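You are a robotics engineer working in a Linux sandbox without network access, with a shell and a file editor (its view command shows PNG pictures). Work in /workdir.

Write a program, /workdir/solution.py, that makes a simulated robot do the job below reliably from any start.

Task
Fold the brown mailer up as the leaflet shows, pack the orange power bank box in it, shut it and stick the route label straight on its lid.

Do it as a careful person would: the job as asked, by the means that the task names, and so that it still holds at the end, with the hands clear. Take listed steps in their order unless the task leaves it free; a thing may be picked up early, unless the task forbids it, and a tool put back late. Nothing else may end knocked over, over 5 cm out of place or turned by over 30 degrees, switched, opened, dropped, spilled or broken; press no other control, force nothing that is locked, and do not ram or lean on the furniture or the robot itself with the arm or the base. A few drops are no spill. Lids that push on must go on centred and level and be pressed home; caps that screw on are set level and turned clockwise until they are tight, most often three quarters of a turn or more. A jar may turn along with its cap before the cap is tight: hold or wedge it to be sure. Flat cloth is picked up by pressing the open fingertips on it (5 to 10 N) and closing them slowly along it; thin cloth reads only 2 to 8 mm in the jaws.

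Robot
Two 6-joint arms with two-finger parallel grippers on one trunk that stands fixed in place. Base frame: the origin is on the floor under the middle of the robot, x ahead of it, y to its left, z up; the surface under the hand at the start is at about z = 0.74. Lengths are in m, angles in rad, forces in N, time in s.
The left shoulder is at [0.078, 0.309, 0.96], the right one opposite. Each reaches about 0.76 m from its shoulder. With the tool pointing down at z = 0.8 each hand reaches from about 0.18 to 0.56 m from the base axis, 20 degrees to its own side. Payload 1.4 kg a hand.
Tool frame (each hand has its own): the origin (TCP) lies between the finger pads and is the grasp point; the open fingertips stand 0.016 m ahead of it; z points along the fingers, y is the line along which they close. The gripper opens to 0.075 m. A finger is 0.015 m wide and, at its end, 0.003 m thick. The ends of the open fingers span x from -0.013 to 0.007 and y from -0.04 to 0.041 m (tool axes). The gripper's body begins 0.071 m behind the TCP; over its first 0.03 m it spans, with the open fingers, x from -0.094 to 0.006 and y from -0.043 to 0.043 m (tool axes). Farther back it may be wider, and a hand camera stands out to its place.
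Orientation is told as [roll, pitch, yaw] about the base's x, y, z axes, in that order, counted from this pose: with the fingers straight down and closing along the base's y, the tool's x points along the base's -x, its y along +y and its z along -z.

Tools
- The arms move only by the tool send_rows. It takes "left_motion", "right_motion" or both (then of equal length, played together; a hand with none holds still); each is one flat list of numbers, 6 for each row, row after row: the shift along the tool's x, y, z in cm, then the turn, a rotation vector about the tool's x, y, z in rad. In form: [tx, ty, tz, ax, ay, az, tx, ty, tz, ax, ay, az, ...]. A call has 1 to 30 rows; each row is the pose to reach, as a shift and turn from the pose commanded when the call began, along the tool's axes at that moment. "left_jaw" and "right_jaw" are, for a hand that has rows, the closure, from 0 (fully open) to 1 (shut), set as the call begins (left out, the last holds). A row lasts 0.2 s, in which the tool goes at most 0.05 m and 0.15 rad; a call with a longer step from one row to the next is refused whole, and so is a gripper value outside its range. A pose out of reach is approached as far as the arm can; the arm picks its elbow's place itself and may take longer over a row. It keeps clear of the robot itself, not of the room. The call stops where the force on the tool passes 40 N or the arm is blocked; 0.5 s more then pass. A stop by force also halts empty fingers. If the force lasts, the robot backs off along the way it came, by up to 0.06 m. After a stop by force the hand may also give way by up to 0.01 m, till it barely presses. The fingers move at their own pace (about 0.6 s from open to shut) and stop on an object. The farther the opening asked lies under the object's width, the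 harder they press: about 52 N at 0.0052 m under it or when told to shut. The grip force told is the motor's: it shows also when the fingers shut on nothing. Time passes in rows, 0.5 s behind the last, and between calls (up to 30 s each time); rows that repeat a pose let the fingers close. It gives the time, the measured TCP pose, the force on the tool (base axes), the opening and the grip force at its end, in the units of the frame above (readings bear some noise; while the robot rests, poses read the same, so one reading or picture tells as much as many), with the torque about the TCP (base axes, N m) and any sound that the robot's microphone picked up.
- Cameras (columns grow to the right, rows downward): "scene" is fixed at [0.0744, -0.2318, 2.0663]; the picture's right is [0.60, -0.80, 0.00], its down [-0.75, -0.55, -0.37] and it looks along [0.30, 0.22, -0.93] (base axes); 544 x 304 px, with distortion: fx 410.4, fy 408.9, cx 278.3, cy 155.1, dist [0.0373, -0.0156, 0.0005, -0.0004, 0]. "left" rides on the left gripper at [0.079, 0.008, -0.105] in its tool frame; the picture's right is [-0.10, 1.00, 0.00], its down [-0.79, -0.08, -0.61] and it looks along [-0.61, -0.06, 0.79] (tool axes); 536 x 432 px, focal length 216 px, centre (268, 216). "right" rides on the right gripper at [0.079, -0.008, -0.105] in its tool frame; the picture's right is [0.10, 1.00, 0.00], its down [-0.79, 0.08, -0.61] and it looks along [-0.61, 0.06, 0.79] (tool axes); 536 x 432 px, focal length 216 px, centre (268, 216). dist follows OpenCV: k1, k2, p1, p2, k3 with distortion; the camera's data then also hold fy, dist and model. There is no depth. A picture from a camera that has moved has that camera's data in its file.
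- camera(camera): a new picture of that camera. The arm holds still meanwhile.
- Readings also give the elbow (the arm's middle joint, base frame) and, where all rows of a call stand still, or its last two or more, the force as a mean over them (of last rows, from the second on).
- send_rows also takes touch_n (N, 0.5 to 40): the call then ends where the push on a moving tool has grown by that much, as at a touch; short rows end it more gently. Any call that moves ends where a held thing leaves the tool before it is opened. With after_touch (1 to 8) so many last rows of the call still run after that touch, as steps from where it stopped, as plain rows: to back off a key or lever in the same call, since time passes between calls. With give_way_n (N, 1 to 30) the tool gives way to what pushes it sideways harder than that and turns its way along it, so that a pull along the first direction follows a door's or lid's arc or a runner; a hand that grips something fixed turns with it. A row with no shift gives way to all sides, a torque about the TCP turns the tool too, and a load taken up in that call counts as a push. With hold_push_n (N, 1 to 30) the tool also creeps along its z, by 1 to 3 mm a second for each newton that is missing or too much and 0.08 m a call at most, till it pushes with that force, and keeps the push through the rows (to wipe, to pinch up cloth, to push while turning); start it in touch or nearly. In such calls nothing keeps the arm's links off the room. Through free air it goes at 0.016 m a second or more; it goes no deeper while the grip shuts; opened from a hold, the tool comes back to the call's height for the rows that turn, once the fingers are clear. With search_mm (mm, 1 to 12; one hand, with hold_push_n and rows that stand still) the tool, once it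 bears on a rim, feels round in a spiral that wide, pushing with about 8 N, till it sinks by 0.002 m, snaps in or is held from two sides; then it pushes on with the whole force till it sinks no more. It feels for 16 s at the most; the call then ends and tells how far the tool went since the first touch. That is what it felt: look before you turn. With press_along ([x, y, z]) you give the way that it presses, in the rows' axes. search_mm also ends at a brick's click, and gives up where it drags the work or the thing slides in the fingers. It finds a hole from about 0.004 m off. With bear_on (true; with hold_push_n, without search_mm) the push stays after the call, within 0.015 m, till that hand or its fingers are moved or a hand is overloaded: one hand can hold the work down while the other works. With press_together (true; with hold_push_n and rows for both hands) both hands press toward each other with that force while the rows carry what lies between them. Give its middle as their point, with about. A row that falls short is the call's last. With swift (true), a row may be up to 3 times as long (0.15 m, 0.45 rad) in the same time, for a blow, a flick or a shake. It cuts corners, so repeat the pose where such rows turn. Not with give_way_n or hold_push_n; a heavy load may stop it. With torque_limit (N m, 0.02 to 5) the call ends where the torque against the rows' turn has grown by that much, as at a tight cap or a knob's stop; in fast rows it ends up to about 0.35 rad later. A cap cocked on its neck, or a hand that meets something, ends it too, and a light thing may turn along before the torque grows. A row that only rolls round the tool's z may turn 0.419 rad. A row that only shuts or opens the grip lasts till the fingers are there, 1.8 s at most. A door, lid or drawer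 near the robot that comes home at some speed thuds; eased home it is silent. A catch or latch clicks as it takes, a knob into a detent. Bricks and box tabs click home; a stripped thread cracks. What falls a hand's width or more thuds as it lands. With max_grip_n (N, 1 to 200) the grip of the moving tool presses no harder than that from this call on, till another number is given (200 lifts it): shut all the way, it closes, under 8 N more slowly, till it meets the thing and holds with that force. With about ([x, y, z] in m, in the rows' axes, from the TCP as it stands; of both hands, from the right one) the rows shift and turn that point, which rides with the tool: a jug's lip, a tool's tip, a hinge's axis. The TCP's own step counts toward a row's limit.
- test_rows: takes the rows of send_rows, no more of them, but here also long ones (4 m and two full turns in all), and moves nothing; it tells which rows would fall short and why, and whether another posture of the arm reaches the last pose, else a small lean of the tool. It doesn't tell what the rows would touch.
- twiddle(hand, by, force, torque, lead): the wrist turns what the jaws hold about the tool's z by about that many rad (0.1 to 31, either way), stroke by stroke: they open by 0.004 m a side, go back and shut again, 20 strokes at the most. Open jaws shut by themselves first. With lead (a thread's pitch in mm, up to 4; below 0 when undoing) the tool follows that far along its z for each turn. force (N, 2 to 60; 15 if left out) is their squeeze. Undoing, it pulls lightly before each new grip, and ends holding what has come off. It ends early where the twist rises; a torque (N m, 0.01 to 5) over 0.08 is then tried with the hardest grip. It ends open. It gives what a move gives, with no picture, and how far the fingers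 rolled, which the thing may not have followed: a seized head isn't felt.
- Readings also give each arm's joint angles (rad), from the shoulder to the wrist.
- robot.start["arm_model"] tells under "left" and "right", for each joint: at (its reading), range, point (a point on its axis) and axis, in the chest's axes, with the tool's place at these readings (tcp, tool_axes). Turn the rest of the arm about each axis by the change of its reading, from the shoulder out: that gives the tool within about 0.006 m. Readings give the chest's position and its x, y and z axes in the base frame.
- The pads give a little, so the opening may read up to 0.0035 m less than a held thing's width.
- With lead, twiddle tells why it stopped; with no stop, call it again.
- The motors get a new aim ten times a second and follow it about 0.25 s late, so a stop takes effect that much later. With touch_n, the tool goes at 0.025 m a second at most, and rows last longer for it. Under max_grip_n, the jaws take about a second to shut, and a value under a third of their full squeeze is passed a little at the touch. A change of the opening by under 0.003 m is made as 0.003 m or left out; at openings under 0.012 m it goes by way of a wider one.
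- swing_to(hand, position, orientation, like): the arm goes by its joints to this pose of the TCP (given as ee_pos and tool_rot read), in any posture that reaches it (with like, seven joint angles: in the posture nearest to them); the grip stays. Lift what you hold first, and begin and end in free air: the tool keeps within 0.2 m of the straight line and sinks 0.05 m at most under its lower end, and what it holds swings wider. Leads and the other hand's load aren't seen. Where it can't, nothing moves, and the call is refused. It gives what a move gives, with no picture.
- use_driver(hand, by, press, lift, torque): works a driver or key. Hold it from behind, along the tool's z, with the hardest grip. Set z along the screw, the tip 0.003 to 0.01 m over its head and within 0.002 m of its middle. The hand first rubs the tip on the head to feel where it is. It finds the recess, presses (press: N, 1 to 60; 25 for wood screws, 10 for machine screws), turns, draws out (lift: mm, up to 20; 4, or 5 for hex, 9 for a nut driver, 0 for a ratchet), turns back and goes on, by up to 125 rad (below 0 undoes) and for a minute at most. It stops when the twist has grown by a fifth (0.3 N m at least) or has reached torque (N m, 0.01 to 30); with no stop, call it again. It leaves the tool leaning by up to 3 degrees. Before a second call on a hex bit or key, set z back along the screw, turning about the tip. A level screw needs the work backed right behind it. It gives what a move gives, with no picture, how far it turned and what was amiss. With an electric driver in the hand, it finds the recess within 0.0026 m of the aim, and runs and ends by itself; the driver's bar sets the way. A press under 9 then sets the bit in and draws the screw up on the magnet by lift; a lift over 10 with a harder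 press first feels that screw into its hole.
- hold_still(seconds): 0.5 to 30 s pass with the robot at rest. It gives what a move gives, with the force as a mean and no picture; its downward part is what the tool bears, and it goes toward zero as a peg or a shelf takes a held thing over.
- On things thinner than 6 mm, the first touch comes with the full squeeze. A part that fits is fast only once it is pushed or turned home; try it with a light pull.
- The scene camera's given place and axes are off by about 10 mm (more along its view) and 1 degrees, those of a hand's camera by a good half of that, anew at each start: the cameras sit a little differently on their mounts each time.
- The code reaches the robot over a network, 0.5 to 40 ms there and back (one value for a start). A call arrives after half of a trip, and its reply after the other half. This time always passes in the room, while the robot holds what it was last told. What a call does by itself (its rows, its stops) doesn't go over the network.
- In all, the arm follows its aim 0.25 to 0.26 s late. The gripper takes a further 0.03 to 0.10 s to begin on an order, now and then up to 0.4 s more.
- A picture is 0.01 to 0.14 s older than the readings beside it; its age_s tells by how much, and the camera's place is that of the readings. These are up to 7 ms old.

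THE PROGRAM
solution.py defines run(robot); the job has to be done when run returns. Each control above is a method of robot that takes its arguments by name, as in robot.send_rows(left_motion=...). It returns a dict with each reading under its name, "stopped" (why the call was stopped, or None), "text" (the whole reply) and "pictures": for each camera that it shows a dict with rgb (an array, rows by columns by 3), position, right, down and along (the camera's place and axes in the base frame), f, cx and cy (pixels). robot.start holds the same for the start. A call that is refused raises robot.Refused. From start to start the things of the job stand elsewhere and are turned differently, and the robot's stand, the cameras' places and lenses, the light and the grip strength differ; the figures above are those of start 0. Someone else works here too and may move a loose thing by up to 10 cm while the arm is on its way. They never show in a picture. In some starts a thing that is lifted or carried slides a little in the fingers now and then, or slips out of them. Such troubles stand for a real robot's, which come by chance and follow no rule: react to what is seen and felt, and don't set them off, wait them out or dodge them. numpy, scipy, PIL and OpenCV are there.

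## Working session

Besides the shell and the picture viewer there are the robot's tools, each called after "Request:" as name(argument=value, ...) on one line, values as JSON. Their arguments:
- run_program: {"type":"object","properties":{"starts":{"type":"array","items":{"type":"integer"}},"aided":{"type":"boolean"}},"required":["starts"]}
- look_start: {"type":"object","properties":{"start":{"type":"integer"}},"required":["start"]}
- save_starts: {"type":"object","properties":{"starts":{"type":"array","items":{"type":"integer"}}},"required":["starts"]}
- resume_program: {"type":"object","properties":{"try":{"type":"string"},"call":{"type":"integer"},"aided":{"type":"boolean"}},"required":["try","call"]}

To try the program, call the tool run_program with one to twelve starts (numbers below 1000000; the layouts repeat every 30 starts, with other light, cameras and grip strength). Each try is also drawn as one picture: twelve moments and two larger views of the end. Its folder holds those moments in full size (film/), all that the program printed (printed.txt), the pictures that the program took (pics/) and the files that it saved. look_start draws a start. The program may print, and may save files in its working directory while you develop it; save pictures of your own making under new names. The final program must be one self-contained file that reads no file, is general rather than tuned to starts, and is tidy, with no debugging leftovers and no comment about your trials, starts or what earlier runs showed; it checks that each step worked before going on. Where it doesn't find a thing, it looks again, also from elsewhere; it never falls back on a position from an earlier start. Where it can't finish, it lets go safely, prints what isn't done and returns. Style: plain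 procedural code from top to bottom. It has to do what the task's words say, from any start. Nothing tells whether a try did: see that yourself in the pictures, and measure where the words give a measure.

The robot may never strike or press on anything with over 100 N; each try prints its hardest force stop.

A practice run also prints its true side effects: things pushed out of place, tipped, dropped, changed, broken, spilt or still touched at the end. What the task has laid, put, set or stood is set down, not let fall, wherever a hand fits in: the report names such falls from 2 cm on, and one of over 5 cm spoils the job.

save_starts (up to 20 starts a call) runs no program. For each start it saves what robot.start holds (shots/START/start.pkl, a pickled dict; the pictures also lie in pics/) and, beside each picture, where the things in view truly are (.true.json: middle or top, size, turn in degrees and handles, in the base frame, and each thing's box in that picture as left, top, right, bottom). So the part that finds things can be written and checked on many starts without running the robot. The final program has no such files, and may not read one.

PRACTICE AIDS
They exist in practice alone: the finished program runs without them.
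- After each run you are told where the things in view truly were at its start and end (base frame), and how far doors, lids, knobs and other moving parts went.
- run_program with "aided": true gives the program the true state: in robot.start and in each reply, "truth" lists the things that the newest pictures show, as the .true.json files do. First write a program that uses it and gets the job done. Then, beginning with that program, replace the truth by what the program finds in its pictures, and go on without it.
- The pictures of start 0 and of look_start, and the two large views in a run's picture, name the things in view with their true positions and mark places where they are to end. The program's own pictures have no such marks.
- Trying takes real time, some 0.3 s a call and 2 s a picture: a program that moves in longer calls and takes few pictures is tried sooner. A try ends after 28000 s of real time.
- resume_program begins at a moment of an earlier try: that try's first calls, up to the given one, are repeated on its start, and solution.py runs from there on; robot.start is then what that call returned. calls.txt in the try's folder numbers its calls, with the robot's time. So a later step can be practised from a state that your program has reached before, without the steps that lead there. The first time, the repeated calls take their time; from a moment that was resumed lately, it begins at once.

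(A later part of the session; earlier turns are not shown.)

```bash
cd /workdir && cat src/c_motion.py && cat src/n_run.py
```

```text
# ---------------------------------------------------------------- moving

def way(p, R, tip=TIP, push=(0, 0, 0)):
    """A waypoint: the tool's point `tip` lies at p, its axes are R, and it bears on things with `push`."""
    return SimpleNamespace(p=np.array(p, float), R=R, tip=np.array(tip, float), push=np.array(push, float))


def placed(frame, ways):
    """Waypoints given in a frame, in the base frame."""
    R = frame[..., :3, :3]
    return [way(frame[..., :3, 3] + rotated(R, w.p), R @ w.R, w.tip, rotated(R, w.push)) for w in ways]


def shifted(w, by=0, back=0):
    """A waypoint without its push, shifted, and drawn back along the fingers."""
    return way(w.p + by - back * w.R[..., 2], w.R, w.tip)


def way_now(hand):
    T = forward(hand, S.arm[hand].q)
    return way(apply(T, TIP), T[:3, :3])


def pose_of(w):
    return pose(w.p - rotated(w.R, w.tip), w.R)


def take_readings(reply):
    for hand in HANDS:
        arm = S.arm[hand]
        R = Rotation.from_euler('xyz', reply[hand + '_tool_rot']).as_matrix() @ DOWN
        arm.read = motor_angles(hand, pose(np.array(reply[hand + '_ee_pos']) * 1e3, R))
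        if not np.abs(arm.read - np.array(reply[hand + '_joint angles'])[JOINTS]).max() < 0.004:
            arm.read = np.array(reply[hand + '_joint angles'])[JOINTS]
        arm.gap, arm.squeeze = reply[hand + '_finger_gap'] * 1e3, reply[hand + '_finger_force']
    S.clicks += 'click' in reply['text']


def restart_from_readings(hand, command=None):
    """Plan on from where the arm is; `command` is the pose that it was last told, if not that same one."""
    arm = S.arm[hand]
    arm.command = told_pose(hand, arm.read) if command is None else command
    arm.aim, arm.lead = arm.read, np.nan_to_num(motor_angles(hand, arm.command) - arm.read)
    arm.q, arm.push, arm.extra = arm.read + misreading(hand, arm.read), np.zeros(3), 0


def where_it_fell_short(hand, poses, text):
    """The command that a call left a hand with, when one of its rows could not be finished."""
    row = int(re.search(r'out of reach.*?row (\d+)', text)[1])
    short = re.search(hand + r' hand out of reach.*?short by ([\d.]+) m and ([\d.]+) rad', text)
    step = difference(poses[row - 1], poses[row])
    lacking = 1e3 * float(short[1]) + 300 * float(short[2]) if short else 0
    return nudged(poses[row], step * min(1, lacking / (np.linalg.norm(step[:3]) + 300 * np.linalg.norm(step[3:]) + 0.1)))


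def send(aims, jaws=None, **options):
    """Run the motors through lists of aims, leading each joint by the lag that its friction causes."""
    poses, sources = {hand: [S.arm[hand].command] for hand in aims}, []
    for k in range(len(next(iter(aims.values())))):
        steps = {}
        for hand in aims:
            arm, change = S.arm[hand], aims[hand][k] - S.arm[hand].aim
            arm.aim = aims[hand][k]
            arm.lead = np.where(np.abs(change) > 3e-4, trailing(hand, arm.aim, change) + np.sign(change) * BACKLASH, arm.lead)
            steps[hand] = difference(told_pose(hand, np.clip(arm.aim + arm.lead, LOW, HIGH)), poses[hand][-1])
        rows = 1 + int(max(max(np.linalg.norm(d[:3]) / 48, np.linalg.norm(d[3:]) / 0.145) for d in steps.values()))
        sources += [k] * rows
        for hand, step in steps.items():
            poses[hand] += [nudged(poses[hand][-1], step * (i + 1) / rows) for i in range(rows)]
    for first in range(0, len(sources), 30):
        call = dict(options)
        for hand in aims:
            batch = inverse(S.arm[hand].command) @ np.array(poses[hand][1:][first:first + 30])
            S.arm[hand].command = poses[hand][1:][first:first + 30][-1]
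            call[hand + '_motion'] = np.c_[batch[:, :3, 3] / 10, to_rotvec(batch[:, :3, :3])].ravel().tolist()
            if hand in (jaws or {}):
                call[hand + '_jaw'] = float(1 - jaws[hand] / OPEN)
        reply = S.robot.send_rows(**call)
        take_readings(reply)
        for hand in aims:
            if re.search(f'{hand} hand(.: the force|.: the arm| out of reach)', reply['text']):
                S.arm[hand].mishaps = np.vstack([S.arm[hand].mishaps, S.arm[hand].read])
        if reply['stopped']:
            for hand in HANDS:
                S.arm[hand].command, S.arm[hand].lost = told_pose(hand, S.arm[hand].read), True
            cut = re.search(r'row (\d+).*held thing left', reply['stopped'])
            if cut and not any(S.arm[hand].busy and f'({hand} hand)' in reply['stopped'] for hand in HANDS):
                for hand in HANDS:
                    if hand not in aims and S.arm[hand].busy:
                        send({hand: [S.arm[hand].aim]})
                return send({hand: aims[hand][sources[first + int(cut[1]) - 1]:] for hand in aims}, jaws, **options)
            for hand in HANDS:
                restart_from_readings(hand)
            raise Failed(reply['stopped'])
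        if 'out of reach' in reply['text']:
            for hand in aims:
                restart_from_readings(hand)
                S.arm[hand].command, S.arm[hand].lost = where_it_fell_short(hand, poses[hand][first:], reply['text']), True
            raise Failed('the arm fell short of a pose')


def motor_aims(hand, q, tip=TIP, push=(0, 0, 0)):
    """What the motors must read for the arm to take postures and push there, short of counting as blocked."""
    T, axes, points = chain(hand, q)
    torques = load_torques(axes, points, apply(T, tip), push)
    torques = torques / np.maximum(1, np.abs(torques / STIFFNESS).max(-1, keepdims=True) / 0.14)
    return q - misreading(hand, q) + torques * (1 / STIFFNESS + SAG)


def move(ways, speed=100, jaws=None, insist=False, **options):
    """Move one or both hands in straight lines through lists of waypoints; speed is in mm a second.

    With `insist`, the hands go on making up for what drive() has found them to lack.
    """
    for hand in ways:
        S.arm[hand].extra = S.arm[hand].extra * insist
    aims = {hand: [] for hand in ways}
    state = {hand: (S.arm[hand].q, S.arm[hand].push) for hand in ways}
    for i in range(max(map(len, ways.values()))):
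        legs, rows = {}, 1
        for hand in ways:
            w, (q, push) = ways[hand][min(i, len(ways[hand]) - 1)], state[hand]
            begin = forward(hand, q) @ pose(w.tip)
            step = difference(pose(w.p, w.R), begin)
            legs[hand] = (w, begin, step, push)
            rows = max(rows, np.linalg.norm(step[:3]) / (0.2 * speed), np.linalg.norm(step[3:]) / 0.08,
                       np.linalg.norm(w.push - push) / 4)
        shares = np.linspace(0, 1, int(np.ceil(rows - 1e-3)) + 1)[1:]
        for hand, (w, begin, step, push) in legs.items():
            q = posture(hand, np.array([nudged(begin, step * t) for t in shares]) @ pose(-w.tip))
            if joint_margin(q).min() < -0.03:
                raise Failed(f'the {hand} hand cannot reach {np.round(w.p)}')
            aims[hand] += list(motor_aims(hand, q, w.tip, push + (w.push - push) * shares[:, None]) + S.arm[hand].extra)
            state[hand] = (q[-1], w.push)
    for hand in ways:
        S.arm[hand].q, S.arm[hand].push = state[hand]
    send(aims, jaws, **options)


def drive(ways, most=20, speed=60):
    """Go through waypoints against a springy load, making up after each for what an arm lacks, by `most` mm at most."""
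    for step in zip(*ways.values()):
        move({hand: [w] for hand, w in zip(ways, step)}, speed, insist=True)
        for hand, w in zip(ways, step):
            arm = S.arm[hand]
            extra = arm.extra + 0.8 * (arm.q - posture(hand, tool_pose(hand)))
            arm.extra = extra * min(1, most / max(np.linalg.norm(apply(forward(hand, arm.q + extra), w.tip) - w.p), 1))


def check_arrival(hand, most):
    if np.linalg.norm(apply(tool_pose(hand), TIP) - way_now(hand).p) > most:
        raise Failed(f'the {hand} hand is held up on its way')


def set_jaws(hand, gap, force=None):
    options = {} if force is None else {'max_grip_n': force}
    send({hand: [S.arm[hand].aim]}, {hand: gap}, **options)


def wait(seconds):
    take_readings(S.robot.hold_still(seconds=seconds))


def settle(hand):
    """In free air, take out what the arm still lacks to its aim."""
    arm = S.arm[hand]
    for _ in range(2):
        lacking = arm.aim - arm.read
        if np.linalg.norm(apply(forward(hand, arm.aim), TIP) - apply(forward(hand, arm.read), TIP)) < 1.5:
            return
        lag, rest = arm.lead + lacking, trailing(hand, arm.aim, 0)
        friction = trailing(hand, arm.aim, 1) - rest
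        turned_back = rest + np.sign(lacking) * np.clip(np.abs(lag - rest), 0.75 * friction, 1.25 * friction)
        arm.lead = np.where(lacking * (arm.lead - rest) > 0, lag, np.where(np.abs(lacking) > 0.003, turned_back, arm.lead))
        send({hand: [arm.aim]})


def clearance(hand, q, gap, blocks):
    """How far postures keep from the table, the trunk, the other arm and the blocks."""
    own = stance(hand, q, q - misreading(hand, q), gap)
    return np.minimum.reduce([gap_to_table(own[0]), gap_to_blocks(own[0], blocks), gap_to_body(own),
                              gap_between(own, stance_now(OTHER[hand]))])


def joint_path(hand, corners, per_row=1):
    """Postures along straight lines in joint space, so many to a row."""
    path = []
    for a, b in zip(corners, corners[1:]):
        probe = forward(hand, np.linspace(a, b, 9))
        length = np.linalg.norm(np.diff(probe[:, :3, 3], axis=0), axis=1).sum()
        rows = int(max(length / 38, np.linalg.norm(b - a) / 0.13)) + 1
        path += list(np.linspace(a, b, rows * per_row + 1)[1:])


def stopovers(hand, begin, goal, count):
    """Random postures above and behind those on the direct way between two."""
    random = np.random.default_rng(S.failures)
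    T = forward(hand, begin + (goal - begin) * np.clip(random.uniform(-1, 2, (count, 1)), 0, 1))
    fingers, spread = T[:, :3, 2], random.uniform(0.1, 1, (count, 1))
    shift = spread * (Z * random.uniform(0, 300, (count, 1)) + random.normal(0, 50, (count, 3)))
    tilt = spread * (np.cross(Z, fingers) * random.random((count, 1)) + random.normal(0, 0.25, (count, 3)))
    q = posture(hand, pose(T[:, :3, 3] + shift - fingers * random.uniform(0, 90, (count, 1)), from_rotvec(tilt) @ T[:, :3, :3]))
    return q[joint_margin(q) > 0.05]


def free_path(hand, goal, gap, blocks):
    """A short path in joint space that keeps 25 mm clear, or near its two ends as far as they do."""
    ends = np.array([S.arm[hand].q, goal])
    room, places = clearance(hand, ends, gap, blocks), forward(hand, ends)[:, :3, 3]

    def is_free(q, gain):
        away = np.linalg.norm(forward(hand, q)[:, None, :3, 3] - places, axis=-1)
        return clearance(hand, q, gap, blocks) >= np.minimum(25, (room - 2 + gain * away).min(1))

    for count, gain in ((100, 0.1), (200, 0.03), (400, 0)):
        nodes = stopovers(hand, *ends, count)
        nodes = np.vstack([ends, nodes[is_free(nodes, 2 * gain)]])
        cost = np.linalg.norm(nodes[:, None] - nodes, axis=-1) ** 1.2 + 0.4
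        checked = set()
        for _ in range(400):
            lengths, toward = dijkstra(cost, indices=1, return_predecessors=True)
            if lengths[0] > 100:
                break
            route = [0]
            while route[-1] != 1:
                route.append(toward[route[-1]])
            for leg in set(zip(route, route[1:])) - checked:
                if is_free(joint_path(hand, nodes[list(leg)], 3), gain).all():
                    checked.add(leg)
                else:
                    cost[leg] = cost[leg[::-1]] = 1e3
            if checked >= set(zip(route, route[1:])):
                return joint_path(hand, nodes[route])
    raise Failed(f'the {hand} hand has no free way')


def travel(hand, goal, gap=None):
    """Bring a hand through free air to a posture, and its jaws to an opening."""
    arm = S.arm[hand]
    if arm.busy and not len(arm.load):
        raise Failed(f'the {hand} hand has not let go')
    if joint_margin(goal) < -0.03:
        raise Failed(f'the {hand} hand cannot reach its goal')
    path = free_path(hand, goal, max(arm.gap, gap or 0), obstacles() + blocks_of(S.mailer))
    arm.q, arm.push, arm.extra = goal, np.zeros(3), 0
    send({hand: list(motor_aims(hand, np.vstack([path, goal])))}, None if gap is None else {hand: gap})
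    if arm.lost:
        command_anew(hand)


def command_anew(hand):
    """After a call that was cut short, make sure of the commanded pose again by naming one."""
    T = told_pose(hand, S.arm[hand].aim)
    take_readings(S.robot.swing_to(hand=hand, position=(T[:3, 3] / 1e3).tolist(), orientation=Rotation.from_matrix(
        T[:3, :3] @ DOWN).as_euler('xyz').tolist(), like=np.insert(S.arm[hand].aim, 2, 0).tolist()))
    restart_from_readings(hand, T)
    S.arm[hand].lost = False


def parking(hand):
    return posture(hand, pose([200, -500 * SIDE[hand], 990], pointing(-Z, [-1, SIDE[hand] * 0.6, 0])))


def park(hand, gap=None):
    if np.abs(S.arm[hand].q - parking(hand)).max() > 0.15:
        travel(hand, parking(hand), gap)


def obstacles():
    return list(S.things.values())


# ---------------------------------------------------------------- planning

def ease(hand, ways, gap=0, blocks=(), other=None, at=None):
    """The room that a hand has along waypoints: in its joints, and to the trunk, things, blocks and the other arm.

    The fingertips may touch the table and the blocks, and the hand may come close to the thing that it is `at`.
    Postures in which the arm has been stopped before count as cramped.
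    Waypoints may hold many variants; each gets its own number.
    """
    q = posture(hand, np.array(np.broadcast_arrays(*map(pose_of, ways))).reshape(len(ways), -1, 4, 4))
    aims = motor_aims(hand, q, TIP, np.array(np.broadcast_arrays(*[w.push for w in ways])).reshape(len(ways), -1, 3))
    balls, _ = own = stance(hand, q, aims, gap)
    body = (balls[0][..., 6:, :], balls[1][6:])
    rooms = [150 * joint_margin(q), 150 * joint_margin(aims), 50 * (q[..., 2] - 0.55), gap_to_body(own),
             gap_to_table(body) + 8, gap_to_blocks(body, blocks) + 8]
    mishaps = np.exp(-((q[..., None, :] - S.arm[hand].mishaps) ** 2).sum(-1) / 0.3 ** 2).sum(-1)
    rooms.append(np.maximum(40 - 22 * mishaps, -2))
    rooms += [gap_to_blocks(balls, [block]) + (12 if name == at else -5) for name, block in S.things.items()]
    if other:
        rooms.append(gap_between(own, other))
    room = np.nan_to_num(np.min(np.broadcast_arrays(*rooms), 0), nan=-150)
    return room.min(0) - 2 * np.log(np.exp((room.min(0) - room) / 10).mean(0))


def stance_at(hand, ways, gap):
    """A stance that covers an arm at each of some waypoints, before it pushes there and while it does."""
    q = posture(hand, np.array([pose_of(w) for w in ways]))
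    pushing = [motor_aims(hand, at, w.tip, w.push) for at, w in zip(q, ways) if w.push.any()]
    return as_one(stance(hand, q, np.vstack([motor_aims(hand, q)] + pushing), gap))


def search(rooms, rounds=10, **options):
    """Pick the options that leave the most room. Each is a list of values, or a tuple: least, most liked and most.

    rooms(**options) gets a column of values for each option, and gives some rooms for each row; the least counts.
    """
    random = np.random.default_rng(S.failures)
    smooth = np.array([isinstance(option, tuple) for option in options.values()])
    liked = np.array([(o[1] - o[0]) / (o[2] - o[0]) if isinstance(o, tuple) else 0 for o in options.values()])

    def values(shares):
        return {name: mix(o[0], o[2], share) if isinstance(o, tuple) else np.array(o)[(share * len(o)).astype(int)]
                for (name, o), share in zip(options.items(), shares)}

    fresh, pool = random.random((120, len(options))), np.zeros((0, len(options) + 2))
    fresh[:16, smooth] = liked[smooth]
    for _ in range(rounds):
        room = np.min(np.broadcast_arrays(*rooms(**values(fresh.T[..., None])), fresh[:, 0] + 25), 0)
        merit = np.minimum(room, 25) - 6 * np.abs(fresh - liked)[:, smooth].sum(1)
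        pool = np.vstack([pool, np.c_[merit, room, fresh]])
        pool = pool[np.argsort(-pool[:, 0])[:14]]
        if pool[0, 0] > 24:
            break
        a, b, c = pool[random.integers([[6], [14], [14]], size=(3, 40)), 2:]
        fresh = np.where(smooth, np.clip(a + 0.6 * (b - c) + random.normal(0, 0.04, a.shape), 0, 1), a)
    return SimpleNamespace(room=pool[0, 1], merit=pool[0, 0], options=values(pool[0, 2:]))


def best_hand(planner, m):
    """The hand for which planner(m, hand) gives the better plan, and that plan."""
    return max(((hand, planner(m, hand)) for hand in HANDS), key=lambda choice: choice[1].merit)


def agreed(plan):
    """A plan's options, if it leaves enough room."""
    if plan.room < -6:
        raise Failed('there is no room for the hand')
    return plan.options


# ---------------------------------------------------------------- the job

def measure_up():
    for _ in range(3):
        try:
            return calibrate()
        except Failed as reason:
            print('Measuring up went wrong:', reason)
    raise Failed('the arms could not be calibrated')


def until(done, work, most, what):
    """Work on one stage of the job, a step at a time, till it is seen to be done."""
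    S.last_step = S.failed_step = None
    for _ in range(most):
        if done():
            return
        work()
    if not done():
        raise Failed(what)


def fold_walls():
    until(bank_is_clear, lambda: attempt(park_bank), 5, 'the power bank box is in the way')
    until(lambda: S.mailer.folds['back'] > 86, work_on_walls, 34, 'the front and back walls are not up')


def fold_sides():
    for mark in '-+':
        until(lambda: 'inner' + mark in S.fixed, lambda: work_on_side(mark), 20, 'a side wall is not rolled in')
        if S.arm['right'].busy:
            attempt(let_go, 'right', 30, 55)


def pack_and_shut():
    until(lambda: 'lid' in S.fixed, work_on_lid, 16, 'the mailer is not packed and shut')


def label_lid():
    until(lambda: S.labelled, lambda: attempt(stick_label), 3, 'the label is not on the lid')
    until(lambda: S.rubbed, lambda: attempt(rub_label), 2, 'the label is not rubbed down')


def do_job():
    fold_walls()
    fold_sides()
    pack_and_shut()
    label_lid()


def run(robot):
    wake_up(robot)
    S.packed = S.labelled = S.rubbed = False
    try:
        measure_up()
        do_job()
        print('Done.')
    except Failed as reason:
        print('Not done:', reason)
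    with_both_hands(back_off)
    with_both_hands(park)
```

```bash
cd /workdir && cat src/g_observe.py && cat harness.py
```

```text
# ---------------------------------------------------------------- looking round

def looks_at(hand, target, near, far, lowest, highest=85):
    """Random postures, well clear of everything, in which the hand's camera looks at a point from between two distances."""
    random, n = np.random.default_rng(2), 2500
    bearing, rise = random.uniform(0, 360, (n, 1)), random.uniform(lowest, highest, (n, 1))
    out = cos(rise) * (cos(bearing) * X + sin(bearing) * Y) + sin(rise) * Z
    lens = pointing(random.normal(0, 0.1, (n, 3)) - out, X + 0.01 * Y, random.uniform(0, 360, (n, 1))) @ turn(X, -15)
    q = posture(hand, pose(target + out * random.uniform(near, far, (n, 1)), lens) @ inverse(S.arm[hand].mount))
    q = q[(joint_margin(q) > 0.1) & (q[:, 2] > 0.6)]
    return q[clearance(hand, q, OPEN, obstacles() + blocks_of(S.mailer)) > 32]


def find(finder, what):
    """Find a thing in the scene picture; failing that with the free hands parked, and then from their cameras."""
    free = [hand for hand in HANDS if not S.arm[hand].busy]
    for camera in ['scene', 'scene'] + 2 * free:
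        if camera != 'scene':
            postures = looks_at(camera, np.array([450, -180 * SIDE[camera], TABLE]), 380, 480, 55)
            travel(camera, postures[np.random.default_rng().integers(len(postures))])
        found = finder(look(camera))
        if found is not None:
            return found
        for hand in free:
            park(hand)
    raise Failed(f'{what} is not to be seen')


def survey():
    """Find everything on the table."""
    for hand in HANDS:
        park(hand, OPEN)
    S.table = find(find_table, 'the table')
    S.edges = GRID[S.table].min(0)[:2], GRID[S.table].max(0)[:2]
    S.things['leaflet'] = (find(find_leaflet, 'the leaflet') @ LEAFLET_AT, LEAFLET)
    S.things['feeder'] = (find(find_feeder, 'the label feeder') @ FEEDER_AT, FEEDER)
    S.mailer = mailer(find(find_blank, 'the mailer'), FLAT)
    S.things['bank'] = (find(find_bank, 'the power bank box'), BANK)


def hidden(eye, points, balls):
    rays = points - eye
    shares = np.clip((balls[0] - eye) @ rays.T / (rays ** 2).sum(1), 0, 1)
    return (np.linalg.norm(eye + shares[..., None] * rays - balls[0][:, None], axis=-1) < balls[1][:, None]).any(0)


def doubt_left(hand, q, m, spread):
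    """How unsure the mailer's pose and creases would still be after a picture from a posture."""
    view, own = view_from(hand, forward(hand, q)), arm_balls(hand, q, S.arm[hand].gap)
    eye, edges = view.T[:3, 3], visible_edges(view, m, slice(None, None, 2))
    seen = ~hidden(eye, edges.points, (own[0][:18], own[1][:18] + 3)) & ~hidden(eye, edges.points, balls_now(OTHER[hand]))
    rays = edges.points - eye
    behind = eye + rays * (TABLE - eye[2]) / np.minimum(rays[:, 2:], -1)
    backed = edges.clear & (within_table(behind) > 10) & (behind[:, 0] < S.things['leaflet'][0][0, 3] - 90)
    camera, rates = edge_rates(view, edges, m)
    J = np.c_[rates, camera]
    information = (J.T * seen * np.where(backed, 1, 0.04)) @ J + np.diag(np.r_[spread, spreads(1.3, 0.3)] ** -2.0)
    return np.sqrt(np.diag(np.linalg.inv(information)))[:len(spread)]


def take_best_view(hands, m, doubts, highest=85):
    """Bring one of some hands to where its camera tells most about the creases that are in doubt."""
    spread, names = mailer_spread(2.5, 1, doubts), [name for name in doubts if doubts[name] > 4]
    target = np.mean([(m.poses[name] @ MIDDLE[name])[:3, 3] for name in names], 0)
    wanted = [5 + NAMES.index(name) for name in names]

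    def cost(choice):
        hand, q = choice
        return np.log(1 + doubt_left(hand, q, m, spread)[wanted] ** 2).mean() + 0.12 * np.linalg.norm(q - S.arm[hand].q)

    choices = [(hand, q) for hand in hands if not S.arm[hand].busy
               for q in looks_at(hand, target, 170, 330, 12, highest)[:70 // len(hands)]]
    for hand, q in sorted(choices, key=cost)[:3]:
        try:
            return travel(hand, q)
        except Failed:
            continue


def shows_mailer(hand):
    view = view_from(hand, tool_pose(hand))
    return visible_edges(view, S.mailer, slice(None, None, 2)).clear.sum() > 25 and pixel_size(view, S.mailer.box) < 2


def observe(folds=None, shift=2.5, eyes=(), guesses=()):
    """Find the mailer anew. `folds` gives the expected angle and its doubt for creases that have changed.

    One of the hands in `eyes` first goes to where it sees those creases best. `guesses` are other states that they may be in.
    """
    folds = {name: (angle, 3) for name, angle in S.mailer.folds.items() if abs(angle) > 3} | (folds or {})
    m = S.mailer = folded(S.mailer, {name: angle for name, (angle, _) in folds.items()} | S.fixed)
    doubts = {name: doubt for name, (_, doubt) in folds.items() if name not in S.fixed}
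    if eyes and max(doubts.values(), default=0) > 4:
        take_best_view(eyes, m, doubts)
    for widen in (1, 2, 3):
        views = [look('scene')] + [look(hand) for hand in HANDS if shows_mailer(hand)]
        if widen > 1:
            m = moved(m, search_mailer(views[0], m, [(130, 10, 42, 6), (8, 2, 6, 2)])[0])
        spread = mailer_spread(shift, shift / 2.5, {name: doubt * widen for name, doubt in doubts.items()})
        fit = max((track_mailer(views, folded(m, guess | S.fixed), spread) for guess in ({}, *guesses)),
                  key=lambda fit: 30 * fit.count + sum(cover(view, fit.mailer) for view in views))
        if fit.count > 60 and max(misfit(view, fit.mailer) for view in views) < 0.03 * widen:
            S.mailer = mailer(on_table(*fit.mailer.box[:2, 3], yaw_of(fit.mailer.box)), fit.mailer.folds | S.fixed)
            return
        if widen > 1:
            for hand in HANDS:
                if not S.arm[hand].busy:
                    park(hand)
    raise Failed('the mailer does not look as expected')


def sprung(folds):
    """Roughly where creases spring back to from some angles."""
    return {name: 0.6 * angle for name, angle in folds.items()}


def make_room(hand, ways):
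    """Park the other hand, if it is free and in the way."""
    other = OTHER[hand]
    if not S.arm[other].busy and gap_between(stance_at(hand, ways, OPEN), stance_now(other)) < 32:
        park(other)


def reach(hand, ways, gap):
    """Travel to the first of some waypoints."""
    make_room(hand, ways)
    travel(hand, posture(hand, pose_of(ways[0])), gap)
    return ways


def approach(hand, ways_for, gap):
    """Travel to the first of the waypoints that ways_for(mailer) gives, look again from there, and give them anew."""
    before = reach(hand, ways_for(S.mailer), gap)
    observe()
    ways = ways_for(S.mailer)
    if np.linalg.norm(ways[0].p - before[0].p) > 20:
        raise Failed('the mailer was moved')
    return ways


def grasp(hand, force, least, most):
    """Shut the jaws, and check by their opening that they hold what they should."""
    set_jaws(hand, 0, force)
    wait(0.5)
    if not least < S.arm[hand].gap < most:
        raise Failed(f'the {hand} hand got no proper grip')
    S.arm[hand].busy = True


def let_go(hand, gap=30, back=50):
    if S.arm[hand].push.any():
        move({hand: [shifted(way_now(hand))]})
    set_jaws(hand, gap, 200)
    S.arm[hand].busy, S.arm[hand].load = False, NO_LOAD
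    move({hand: [shifted(way_now(hand), back=back)]}, 80)


def back_off(hand):
    """Let go of whatever a hand holds, after setting the power bank box down, and draw the hand back."""
    arm, blocks = S.arm[hand], obstacles() + blocks_of(S.mailer)
    if len(arm.load) and 44 < arm.gap < 54:
        put_bank_back(hand)
    move({hand: [shifted(way_now(hand))]})
    set_jaws(hand, min(OPEN, arm.gap + 20) * (arm.gap > 1), 200)
    arm.busy, arm.load = False, NO_LOAD
    if clearance(hand, arm.q, arm.gap, blocks) < 25:
        retreats = [shifted(way_now(hand), up * Z - SIDE[hand] * out * Y, back) for up, out, back in
                    ((12, 0, 45), (45, 0, 15), (10, 40, 25), (50, 0, 0), (5, 50, 0), (20, 0, 15))]
        q = posture(hand, np.array([pose_of(w) for w in retreats]))
        own = stance(hand, q, motor_aims(hand, q), arm.gap)
        rooms = np.minimum.reduce([300 * joint_margin(q), gap_to_body(own), gap_between(own, stance_now(OTHER[hand]))])
        move({hand: [retreats[np.argmax(np.nan_to_num(rooms, nan=-300).clip(max=4))]]}, 60)


def with_both_hands(action):
    """Do something with each hand; one that cannot tries again after the other."""
    waiting = sorted(HANDS, key=lambda hand: S.arm[hand].busy)
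    for _ in range(4):
        if waiting:
            try:
                action(waiting[0])
                del waiting[0]
            except Failed as reason:
                print(f'{action.__name__} went wrong: {reason}')
                waiting.reverse()


def attempt(step, *arguments):
    """Run one step; if it goes wrong, back off and see how things stand.

    A step notes in S.unsure the creases that it has begun to work on, with the angles that they are to take.
    """
    S.last_step, S.failed_step, S.unsure = step, None, {}
    S.tries[step] += 1
    try:
        step(*arguments)
    except Failed as reason:
        print(f'{step.__name__} went wrong: {reason}')
        S.failed_step, S.failures = step, S.failures + 1
        with_both_hands(back_off)
        take_stock()
        with_both_hands(park)


def take_stock():
    try:
        observe({name: (angle, 16) for name, angle in S.unsure.items()}, 10, HANDS, [S.mailer.folds, sprung(S.unsure)])
    except Failed as reason:
        print(reason)
    if 'bank' not in S.things and not S.packed:
        S.things['bank'] = (find(find_bank, 'the power bank box'), BANK)
"""dev only: logs against the truth, snapshots for resume"""
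import pickle,glob,copy,sys,time,os,traceback,io
import core
from core import *
np.set_printoptions(precision=0,suppress=True,linewidth=200)
TN={'front':'front wall','back':'back wall','lid':'lid','tuck':'tuck flap'}
for m,s in (('+','right '),('-','left ')):
    for a,b in (('front ear','front ear'),('back ear','back ear'),('outer','outer wall'),('top','wall top'),('inner','inner wall'),('wing','lid wing')): TN[a+m]=s+b
def short(k): return (''.join(w[0] for w in k.split()) if ' ' in k else k[:2])+(k[-1] if k[-1] in '+-' else '')
def true_mailer(T):
    t=T['brown mailer']; return mailer(on_table(*np.array(t['centre'][:2])*1e3,t['yaw']),{k:T.get('brown mailer '+TN[k],{}).get('now',0.) for k in NAMES[1:]})
def I(a): return '('+','.join('%.0f'%v for v in np.ravel(a))+')'
D=SimpleNamespace(n=0,t=0,truth={},fresh=set(),pics=[],snaps={},last={},box=None,obs=[],moves=[],dry=False,stop=None)
def log(*a):
    with open('log.txt','a') as f: print(*a,file=f)
def where():
    fr=[f for f in traceback.extract_stack() if f.filename.endswith('core.py')]
    fr=[f for f in fr if f.name not in ('run','do_job','until','attempt','<lambda>') and not f.name.startswith('work_on')]
    return '>'.join(f'{f.name}:{f.lineno}' for f in fr[:1])+''.join('>'+f.name for f in fr[1:] if f.name!='send')
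def changes():
    if 'brown mailer' not in D.truth: return ''
    m=true_mailer(D.truth); out=[f'{short(k)}={v:.0f}' for k,v in m.folds.items() if abs(v-D.last.get(k,0))>1.5 and not D.last.update({k:v})]
    if D.box is None: D.box=m.box
    d=inverse(D.box)@m.box
    if np.abs(d[:2,3]).max()>2 or abs(yaw_of(d))>1.5: out.append('box'+I([*d[:2,3],yaw_of(d)])); D.box=m.box
    t=D.truth['brown mailer']
    if t['tilt']>1: out.append('tilt%d'%t['tilt'])
    for k,name in (('orange power bank box','bank'),('route label','label')):
        if k in D.truth:
            t=D.truth[k]; v=np.r_[np.array(t['centre'])*1e3,t['yaw'],t['tilt']]
            if np.abs(v-D.last.get(k,0)).max()>2.5: out.append(name+I(v)); D.last[k]=v
    return ' '.join(out)
class Spy:
    def __init__(s,rb): s.rb=rb; s.start=rb.start; s.Refused=rb.Refused; s.take(rb.start)
    def take(s,r):
        if r.get('truth'): D.fresh={t['name'] for t in r['truth']}
        for t in r.get('truth',[]): D.truth[t['name']]=t
        D.t=r.get('t',D.t)
    def __getattr__(s,name):
        def f(**k):
            r=getattr(s.rb,name)(**k); D.n+=name!='test_rows'; s.take(r); notes=[l[:120] for l in r.get('text','').split('\n') if re.search('heard|out of reach|stopped',l)]
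            hs=[h for h in HANDS if h+'_motion' in k]; tips=[]
            for h in hs:
                arm=S.arm[h]; keep=arm.read; arm.read=np.array(r[h+'_joint angles'])[JOINTS]
                if 'brown mailer' in D.truth: tips.append(h[0]+I(apply(inverse(true_mailer(D.truth).box)@tool_pose(h),TIP))+'e'+I(apply(tool_pose(h),TIP)-apply(forward(h,arm.q),TIP))+'g%.0f/%.0f'%(r[h+'_finger_gap']*1e3,r[h+'_finger_force'])+(' F'+I(r[h+'_contact_force']) if np.linalg.norm(r[h+'_contact_force'])>22 else ''))
                D.moves.append(dict(n=D.n,hand=h,aim=arm.aim.copy(),lead=np.copy(arm.lead),read=arm.read,push=arm.push,where=where(),rows=len(k[h+'_motion'])//6,stop=r['stopped'])); L=np.abs(arm.aim+arm.lead-arm.read)
                if L.max()>.1 and tips: tips[-1]+=' L%d:%.0f'%(L.argmax(),L.max()*100)
                arm.read=keep
            c=changes()
            if name!='camera' or c: log(' ',D.n,where(),*tips,c,*notes)
            if name=='camera':
                c=k['camera']; p=dict(r['pictures'][c]); p['rgb']=cv2.imencode('.png',np.asarray(p['rgb']))[1]
                D.pics.append(dict(n=D.n,camera=c,picture=p,T=S.scene if c=='scene' else tool_pose(c)@S.arm[c].mount,truth=copy.deepcopy(D.truth),fresh=set(D.fresh),where=where()))
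            return r
        return f
def state():
    d={k:v for k,v in vars(S).items() if k not in ('robot','last_step','failed_step','tries')}; d['arm']={h:SimpleNamespace(**{k:v for k,v in vars(a).items() if k!='lens'}) for h,a in S.arm.items()}
    for h,a in S.arm.items(): d['arm'][h].lens=SimpleNamespace(**{k:v for k,v in vars(a.lens).items()}); d['arm'][h].lens.rgb=a.lens.rgb.shape
    return copy.deepcopy(d)
def snap(): D.snaps[D.n]=dict(S=state(),truth=copy.deepcopy(D.truth),t=D.t)
def save(): pickle.dump(D.snaps,open('snaps.pkl','wb')); pickle.dump(D.moves,open('moves.pkl','wb')); pickle.dump(dict(pics=D.pics,obs=D.obs),open('pics.pkl','wb'))
def wrap_fn(name,make): setattr(core,name,make(getattr(core,name)))
def errors():
    if 'brown mailer' not in D.truth: return ''
    t=true_mailer(D.truth); d=inverse(t.box)@S.mailer.box
    return 'err'+I([*d[:2,3],yaw_of(d)])+' '+' '.join(f"{short(k)}{v:.0f}/{S.mailer.folds[k]:.0f}"+('' if 'brown mailer '+TN[k] in D.fresh else '?') for k,v in t.folds.items() if abs(v-S.mailer.folds[k])>3.5 or k=='front' and v<30)
class Stop(Exception): pass
def _attempt(f):
    def g(step,*a):
        if D.stop and D.stop(step.__name__,a): raise Stop()
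        snap(); log('==',D.n,step.__name__,*[I([*x[:2,3],yaw_of(x)]) if np.ndim(x) else x for x in a],'at',I([*S.mailer.box[:2,3],yaw_of(S.mailer.box)]),'t=%.0f cpu=%.0f'%(D.t,time.process_time())); f(step,*a)
    return g
def _observe(f):
    def g(*a,**k):
        n=D.n
        try: f(*a,**k)
        finally: log('  obs',D.n,''.join(p['camera'][0] for p in D.pics if p['n']>n),errors())
    return g
def _track(f):
    def g(views,m,spread):
        r=f(views,m,spread); D.obs.append(dict(n=D.n,count=len(views),box=m.box,folds=m.folds,spread=spread,fit=(r.mailer.box,r.mailer.folds)))
        mf=[misfit(v,r.mailer) for v in views]
        if max(mf)>.02 or r.count<80: log('    fit',r.count,np.round(mf,3).tolist())
        return r
    return g
def _agreed(f):
    def g(p):
        os_=p.options if isinstance(p.options,tuple) else [p.options]
        log('    plan %.0f'%p.room,*[f'{k}={v:.0f}' for o in os_ for k,v in (o if isinstance(o,dict) else {'_':o}).items()]); return f(p)
    return g
def _solve(f):
    def g(s,t,b):
        r=f(s,t,b)
        if len(t)==2 and r>1.1: pickle.dump((s,t,b,S.arm),open('badcal.pkl','wb'))
        if len(t)==2: log('    calibration',len(s),[v is not None for v in t.values()],'misfit %.2f'%r,errors())
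        return r
    return g
def _print(*a): print(D.n,*a); log('!!',D.n,*a)
def install():
    for n,w in (('attempt',_attempt),('observe',_observe),('track_mailer',_track),('agreed',_agreed),('solve_calibration',_solve)): wrap_fn(n,w)
    core.print=_print
def stages(first):
    fs=[core.fold_walls,core.fold_sides,core.pack_and_shut,core.label_lid]
    return lambda: [f() for f in fs[first:]]
def main(robot,res=None,stop=None,job=None):
    install(); D.stop=stop; spy=Spy(robot)
    try:
        if not res: core.run(spy)
        else:
            d=pickle.load(open(f'/workdir/runs/{res[0]}/snaps.pkl','rb'))[res[1]]; D.n=res[1]; now=dict(D.truth); D.truth={**d['truth'],**now}
            st=pickle.load(open('/workdir/shots/%d/start.pkl'%(int(res[0].split('start')[1])%30),'rb'))
            vars(S).update(d['S']); S.robot=spy; S.last_step=S.failed_step=None; S.tries=collections.Counter(); S.clicks=0
            for h in HANDS: vars(S.arm[h]).setdefault('mishaps',np.zeros((0,6)))
            for h in HANDS:
                if hasattr(S.arm[h],'lens'): S.arm[h].lens.rgb=np.zeros(S.arm[h].lens.rgb,np.float32)
                else: S.arm[h].lens=view_of(st['pictures'][h],h,S.arm[h].mount)
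            if 'fixed' not in d['S']:
                S.fixed={}
                for mk,v in S.locked.items():
                    if v: note_locked(mk)
                if S.mailer.folds['lid']>77: S.fixed|={'lid': 90.5, 'tuck': 88, 'wing+': 90, 'wing-': 90}
                S.mailer=folded(S.mailer,S.fixed)
            old={h:S.arm[h].read for h in HANDS}; take_readings(robot.start); log('resumed: joints differ %.0f'%(max(np.abs(old[h]-S.arm[h].read).max() for h in HANDS)*1e3),errors())
            try: (job or core.do_job)(); print('Done.')
            except Failed as e: _print('Not done:',e)
    except Stop: snap(); log('== stop',D.n,'t=%.0f cpu=%.0f'%(D.t,time.process_time()))
    finally:
        snap(); save(); log('end',D.n,'t=%.0f cpu=%.0f'%(D.t,time.process_time()))
        os.system('cp /workdir/core.py .')
```

```bash
cd /workdir && cat tmp/lg.sh; for s in 39 5 50 45 21; do echo "--- $s"; grep -n '^==\|^!!' runs/097_start$s/log.txt | grep -A30 'shut_lid' | head -14 | cut -c1-110; done; bash tmp/lg.sh 097 39 590 615 190
```

```text
# lg.sh run start from to
awk -v a=$3 -v b=$4 '{n=($1=="=="||$1=="!!"||$1=="obs")?$2:$1; if(n+0>0)c=n+0; if(c>=a&&c<=b)print}' /workdir/runs/$1_start$2/log.txt | sed -E 's/>(reach|approach|travel|observe|take_best_view)//g; s/>move//; s/^ +//' | cut -c1-${5:-170}
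--- 39
540:== 590 shut_lid at (429,127,-82) t=993 cpu=108
562:== 614 shut_lid at (381,119,-69) t=1037 cpu=110
583:== 637 shut_lid at (338,101,-55) t=1068 cpu=112
604:== 660 shut_lid at (303,73,-40) t=1098 cpu=114
625:== 683 stick_label at (304,73,-39) t=1131 cpu=116
651:== 711 rub_label at (304,74,-39) t=1183 cpu=117
661:!! 720 The label lies 2 mm and 1 degrees off its place.
662:!! 720 Done.
--- 5
470:== 528 shut_lid at (423,106,-72) t=912 cpu=118
492:== 552 shut_lid at (375,89,-58) t=954 cpu=119
514:== 576 shut_lid at (337,64,-45) t=994 cpu=121
537:== 601 shut_lid at (309,34,-32) t=1035 cpu=123
559:== 625 shut_lid at (285,-0,-19) t=1075 cpu=125
581:== 649 shut_lid at (269,-39,-6) t=1115 cpu=127
603:== 673 shut_lid at (263,-84,6) t=1153 cpu=129
625:== 697 stick_label at (264,-84,7) t=1190 cpu=131
648:== 722 rub_label at (265,-84,7) t=1237 cpu=133
658:!! 731 The label lies 5 mm and 0 degrees off its place.
659:!! 731 Done.
--- 50
487:== 539 shut_lid at (433,131,-82) t=930 cpu=116
509:== 563 shut_lid at (383,121,-68) t=972 cpu=118
530:== 586 shut_lid at (337,103,-54) t=1003 cpu=119
551:== 609 shut_lid at (304,80,-41) t=1034 cpu=121
573:== 633 stick_label at (302,79,-39) t=1074 cpu=123
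598:== 660 rub_label at (301,78,-39) t=1125 cpu=125
608:!! 669 The label lies 4 mm and 0 degrees off its place.
609:!! 669 Done.
--- 45
644:== 688 shut_lid at (448,194,-94) t=1171 cpu=99
667:== 713 shut_lid at (396,196,-81) t=1216 cpu=101
688:== 736 stick_label at (394,197,-80) t=1248 cpu=103
716:== 766 rub_label at (395,196,-80) t=1303 cpu=105
726:!! 775 The label lies 2 mm and 0 degrees off its place.
727:!! 775 Done.
--- 21
508:== 559 shut_lid at (435,130,-81) t=958 cpu=120
530:== 583 stick_label at (435,130,-80) t=1001 cpu=122
554:== 609 rub_label at (436,130,-80) t=1053 cpu=123
565:!! 619 The label lies 1 mm and 1 degrees off its place.
566:!! 619 Done.
obs 590 slr err(1,0,-0) 
== 590 shut_lid at (429,127,-82) t=993 cpu=108
plan 17 bearing=168 rise=52 roll=8 bearing=-55 rise=34 roll=1
591 pack_and_shut:2666>shut_lid>make_room>park r(590,-315,233)e(-1,0,-1)g24/0 
592 pack_and_shut:2666>shut_lid l(-27,71,101)e(1,-1,-4)g0/43 
593 pack_and_shut:2666>shut_lid r(-17,5,198)e(-6,6,-2)g0/38 
obs 596 slr err(0,-0,-0) 
597 pack_and_shut:2666>shut_lid l(-28,67,99)e(-2,-2,-6)g0/42 r(-13,3,183)e(-1,1,-1)g0/38 
598 pack_and_shut:2666>shut_lid>drive l(-29,52,103)e(4,1,-1)g0/43 r(-6,-35,141)e(-4,-7,-10)g0/38 li=8 tu=65 box(0,-6,0) bank(423,131,758,100,0)
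599 pack_and_shut:2666>shut_lid>drive l(-24,52,100)e(0,1,-1)g0/43 r(-7,-27,117)e(4,-5,-5)g0/38 box(-2,-11,4) bank(412,130,758,103,0)
600 pack_and_shut:2666>shut_lid>drive l(-23,52,95)e(-5,0,-2)g0/43 r(-9,-12,106)e(6,-2,2)g0/39 box(-1,-11,2) bank(402,129,758,104,0)
601 pack_and_shut:2666>shut_lid>drive l(-22,55,92)e(-4,0,-3)g0/43 r(-6,-1,102)e(9,-3,7)g0/38 li=4 box(0,-3,1) bank(399,128,758,105,0)
602 pack_and_shut:2666>shut_lid>drive l(-21,57,90)e(-4,0,-4)g0/43 r(-10,4,99)e(8,1,8)g0/38 li=2 tu=64
603 pack_and_shut:2666>shut_lid>drive l(-21,57,90)e(-3,1,-4)g0/43 r(-10,1,95)e(6,0,5)g0/39 
604 pack_and_shut:2666>shut_lid>drive l(-20,56,91)e(-0,1,0)g0/43 r(-7,2,86)e(10,-2,8)g0/38 box(-1,-3,1) bank(396,128,758,106,0)
605 pack_and_shut:2666>shut_lid>drive l(-20,58,87)e(3,1,2)g0/43 r(-10,1,76)e(11,-0,9)g0/38 
606 pack_and_shut:2666>shut_lid>drive l(-20,58,81)e(4,2,2)g0/43 r(-9,1,74)e(12,-1,7)g0/39 box(0,-3,1)
607 pack_and_shut:2666>shut_lid l(-27,58,63)e(-0,9,-10)g0/43 r(-22,-30,91)e(-1,3,2)g0/38 box(-1,-8,2) bank(386,125,758,109,0)
608 pack_and_shut:2666>shut_lid l(-34,59,35)e(-1,15,-27)g0/43 box(1,-4,1)
609 pack_and_shut:2666>shut_lid>wait 
610 pack_and_shut:2666>shut_lid l(-16,61,119)e(6,0,2)g0/43 bank(383,123,758,110,0)
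611 pack_and_shut:2666>shut_lid r(90,-12,154)e(1,2,2)g0/38 
obs 614 slr err(1,-0,-1) 
== 614 shut_lid at (381,119,-69) t=1037 cpu=110
plan 19 bearing=165 rise=50 roll=0 bearing=-55 rise=30 roll=-1
615 pack_and_shut:2666>shut_lid l(-28,71,105)e(-1,-1,0)g0/43 
```

```bash
cd /workdir && bash tmp/lg.sh 097 39 660 683 190 | sed 's/pack_and_shut:[0-9]*>//'; bash tmp/lg.sh 097 21 559 583 190| sed 's/pack_and_shut:[0-9]*>//'; for s in 5 39 50 45 21; do grep -A1 '^== .* shut_lid' runs/097_start$s/log.txt | grep plan | cut -c1-100; echo; done
```

```text
obs 660 slr err(0,-1,-1) 
== 660 shut_lid at (303,73,-40) t=1098 cpu=114
plan 22 bearing=139 rise=50 roll=45 bearing=-65 rise=45 roll=105
661 shut_lid l(-30,67,104)e(-3,-1,-1)g0/43 
662 shut_lid r(-11,10,196)e(1,-1,-2)g0/39 
obs 665 slr err(-0,-0,-0) 
666 shut_lid l(-31,66,104)e(-3,-1,-0)g0/44 r(-13,3,180)e(-1,-0,-2)g0/38 
667 shut_lid>drive l(-31,39,102)e(-1,0,-0)g0/43 r(-11,-32,151)e(3,1,0)g0/38 li=22 tu=76
668 shut_lid>drive l(-30,32,100)e(1,1,1)g0/44 r(-11,-42,124)e(4,2,3)g0/38 li=32 tu=90
669 shut_lid>drive l(-32,24,94)e(-2,-0,-1)g0/43 r(-11,-46,104)e(1,-1,1)g0/38 li=41 tu=100
670 shut_lid>drive l(-31,23,93)e(-1,0,-0)g0/43 r(-11,-39,97)e(2,1,2)g0/38 tu=112
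671 shut_lid>drive l(-31,23,93)e(-1,0,0)g0/43 r(-11,-39,90)e(0,-2,-1)g0/38 tu=116
672 shut_lid>drive l(-32,22,93)e(-1,0,-0)g0/43 r(-11,-37,91)e(2,0,1)g0/38 li=43 tu=118
673 shut_lid>drive l(-31,19,90)e(-0,1,1)g0/43 r(-11,-38,82)e(3,1,3)g0/38 li=49
674 shut_lid>drive l(-32,15,83)e(-2,1,-1)g0/43 r(-14,-45,66)e(-1,0,-0)g0/38 li=61 tu=114
675 shut_lid>drive l(-31,12,79)e(-1,1,0)g0/43 r(-14,-50,64)e(-3,-2,-3)g0/38 li=69 tu=104
676 shut_lid l(-31,9,73)e(2,3,-1)g0/43 r(-12,-76,90)e(1,0,1)g0/38 li=80 tu=98
677 shut_lid l(-30,9,65)e(5,6,2)g0/43 li=91 tu=88
678 shut_lid>wait 
679 shut_lid l(-22,5,123)e(9,-2,5)g0/43 
680 shut_lid l(-26,79,98)e(0,1,-1)g0/43 
obs 683 slr err(1,-0,-0) tu88/84
== 683 stick_label at (304,73,-39) t=1131 cpu=116
plan 10 _=30 bearing=-28 side=-1 bearing=149 rise=70 roll=-99
obs 559 slr err(-0,-3,0) 
== 559 shut_lid at (435,130,-81) t=958 cpu=120
plan 22 bearing=168 rise=50 roll=1 bearing=-46 rise=30 roll=-32
560 shut_lid>make_room>park r(586,-333,233)e(1,-1,-1)g24/0 
561 shut_lid l(-27,63,101)e(-5,-4,-5)g0/39 
562 shut_lid r(-16,3,200)e(-5,3,1)g0/36 
obs 565 slr err(1,-2,-0) 
566 shut_lid l(-28,65,102)e(-3,-2,-3)g0/39 r(-11,1,185)e(-1,-0,1)g0/36 
567 shut_lid>drive l(-27,41,104)e(0,-1,0)g0/39 r(-9,-38,146)e(-1,-3,-6)g0/36 li=19 tu=82
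568 shut_lid>drive l(-28,34,102)e(2,-0,1)g0/39 r(-9,-45,124)e(4,-2,2)g0/36 li=27 tu=94
569 shut_lid>drive l(-29,30,98)e(4,1,2)g0/39 r(-9,-45,105)e(4,-3,-0)g0/35 li=34 tu=104
570 shut_lid>drive l(-28,27,96)e(3,-0,1)g0/39 r(-9,-45,92)e(-0,-4,-3)g0/36 li=40 tu=109
571 shut_lid>drive l(-30,17,91)e(-6,0,-3)g0/39 r(-15,-40,92)e(-1,2,0)g0/35 li=51 tu=113 wi+=88
572 shut_lid>drive l(-29,18,93)e(-4,-0,-1)g0/40 r(-14,-39,97)e(1,2,7)g0/36 li=47
573 shut_lid>drive l(-30,16,89)e(-3,1,-2)g0/39 r(-15,-40,85)e(3,3,6)g0/36 li=55 tu=116
574 shut_lid>drive l(-30,13,85)e(-1,1,-0)g0/40 r(-15,-43,73)e(3,4,6)g0/36 li=60
575 shut_lid>drive l(-30,12,82)e(1,1,3)g0/39 r(-15,-49,67)e(0,3,1)g0/36 li=63 tu=107
576 shut_lid l(-30,8,72)e(4,2,-0)g0/39 r(-17,-82,88)e(-3,3,-1)g0/36 li=76 tu=101
577 shut_lid l(-30,8,60)e(8,2,-2)g0/39 li=91 tu=88
578 shut_lid>wait 
579 shut_lid l(-27,6,120)e(7,-1,3)g0/40 
580 shut_lid r(98,-47,152)e(3,-3,2)g0/36 
obs 583 slr err(-0,-3,-0) li91/88
== 583 stick_label at (435,130,-80) t=1001 cpu=122
plan 12 _=30 bearing=-25 side=-1 bearing=150 rise=70 roll=0
    plan 24 bearing=165 rise=50 roll=0 bearing=-52 rise=30 roll=-30
    plan 25 bearing=162 rise=50 roll=-3 bearing=-55 rise=33 roll=-43
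    plan 24 bearing=150 rise=50 roll=8 bearing=-59 rise=38 roll=-62
    plan 24 bearing=134 rise=49 roll=33 bearing=-68 rise=46 roll=94
    plan 25 bearing=112 rise=51 roll=33 bearing=-69 rise=45 roll=110
    plan 6 bearing=110 rise=68 roll=17 bearing=-55 rise=30 roll=15
    plan -4 bearing=110 rise=70 roll=2 bearing=-55 rise=45 roll=-9

    plan 17 bearing=168 rise=52 roll=8 bearing=-55 rise=34 roll=1
    plan 19 bearing=165 rise=50 roll=0 bearing=-55 rise=30 roll=-1
    plan 21 bearing=157 rise=50 roll=15 bearing=-55 rise=30 roll=-19
    plan 22 bearing=139 rise=50 roll=45 bearing=-65 rise=45 roll=105

    plan 19 bearing=171 rise=51 roll=3 bearing=-40 rise=33 roll=-22
    plan 19 bearing=165 rise=50 roll=0 bearing=-41 rise=31 roll=-27
    plan 22 bearing=154 rise=50 roll=7 bearing=-45 rise=31 roll=-40
    plan 16 bearing=141 rise=51 roll=43 bearing=-57 rise=42 roll=103

    plan 19 bearing=183 rise=58 roll=19 bearing=-42 rise=33 roll=-11
    plan 13 bearing=165 rise=50 roll=31 bearing=-33 rise=45 roll=-25

    plan 22 bearing=168 rise=50 roll=1 bearing=-46 rise=30 roll=-32
```

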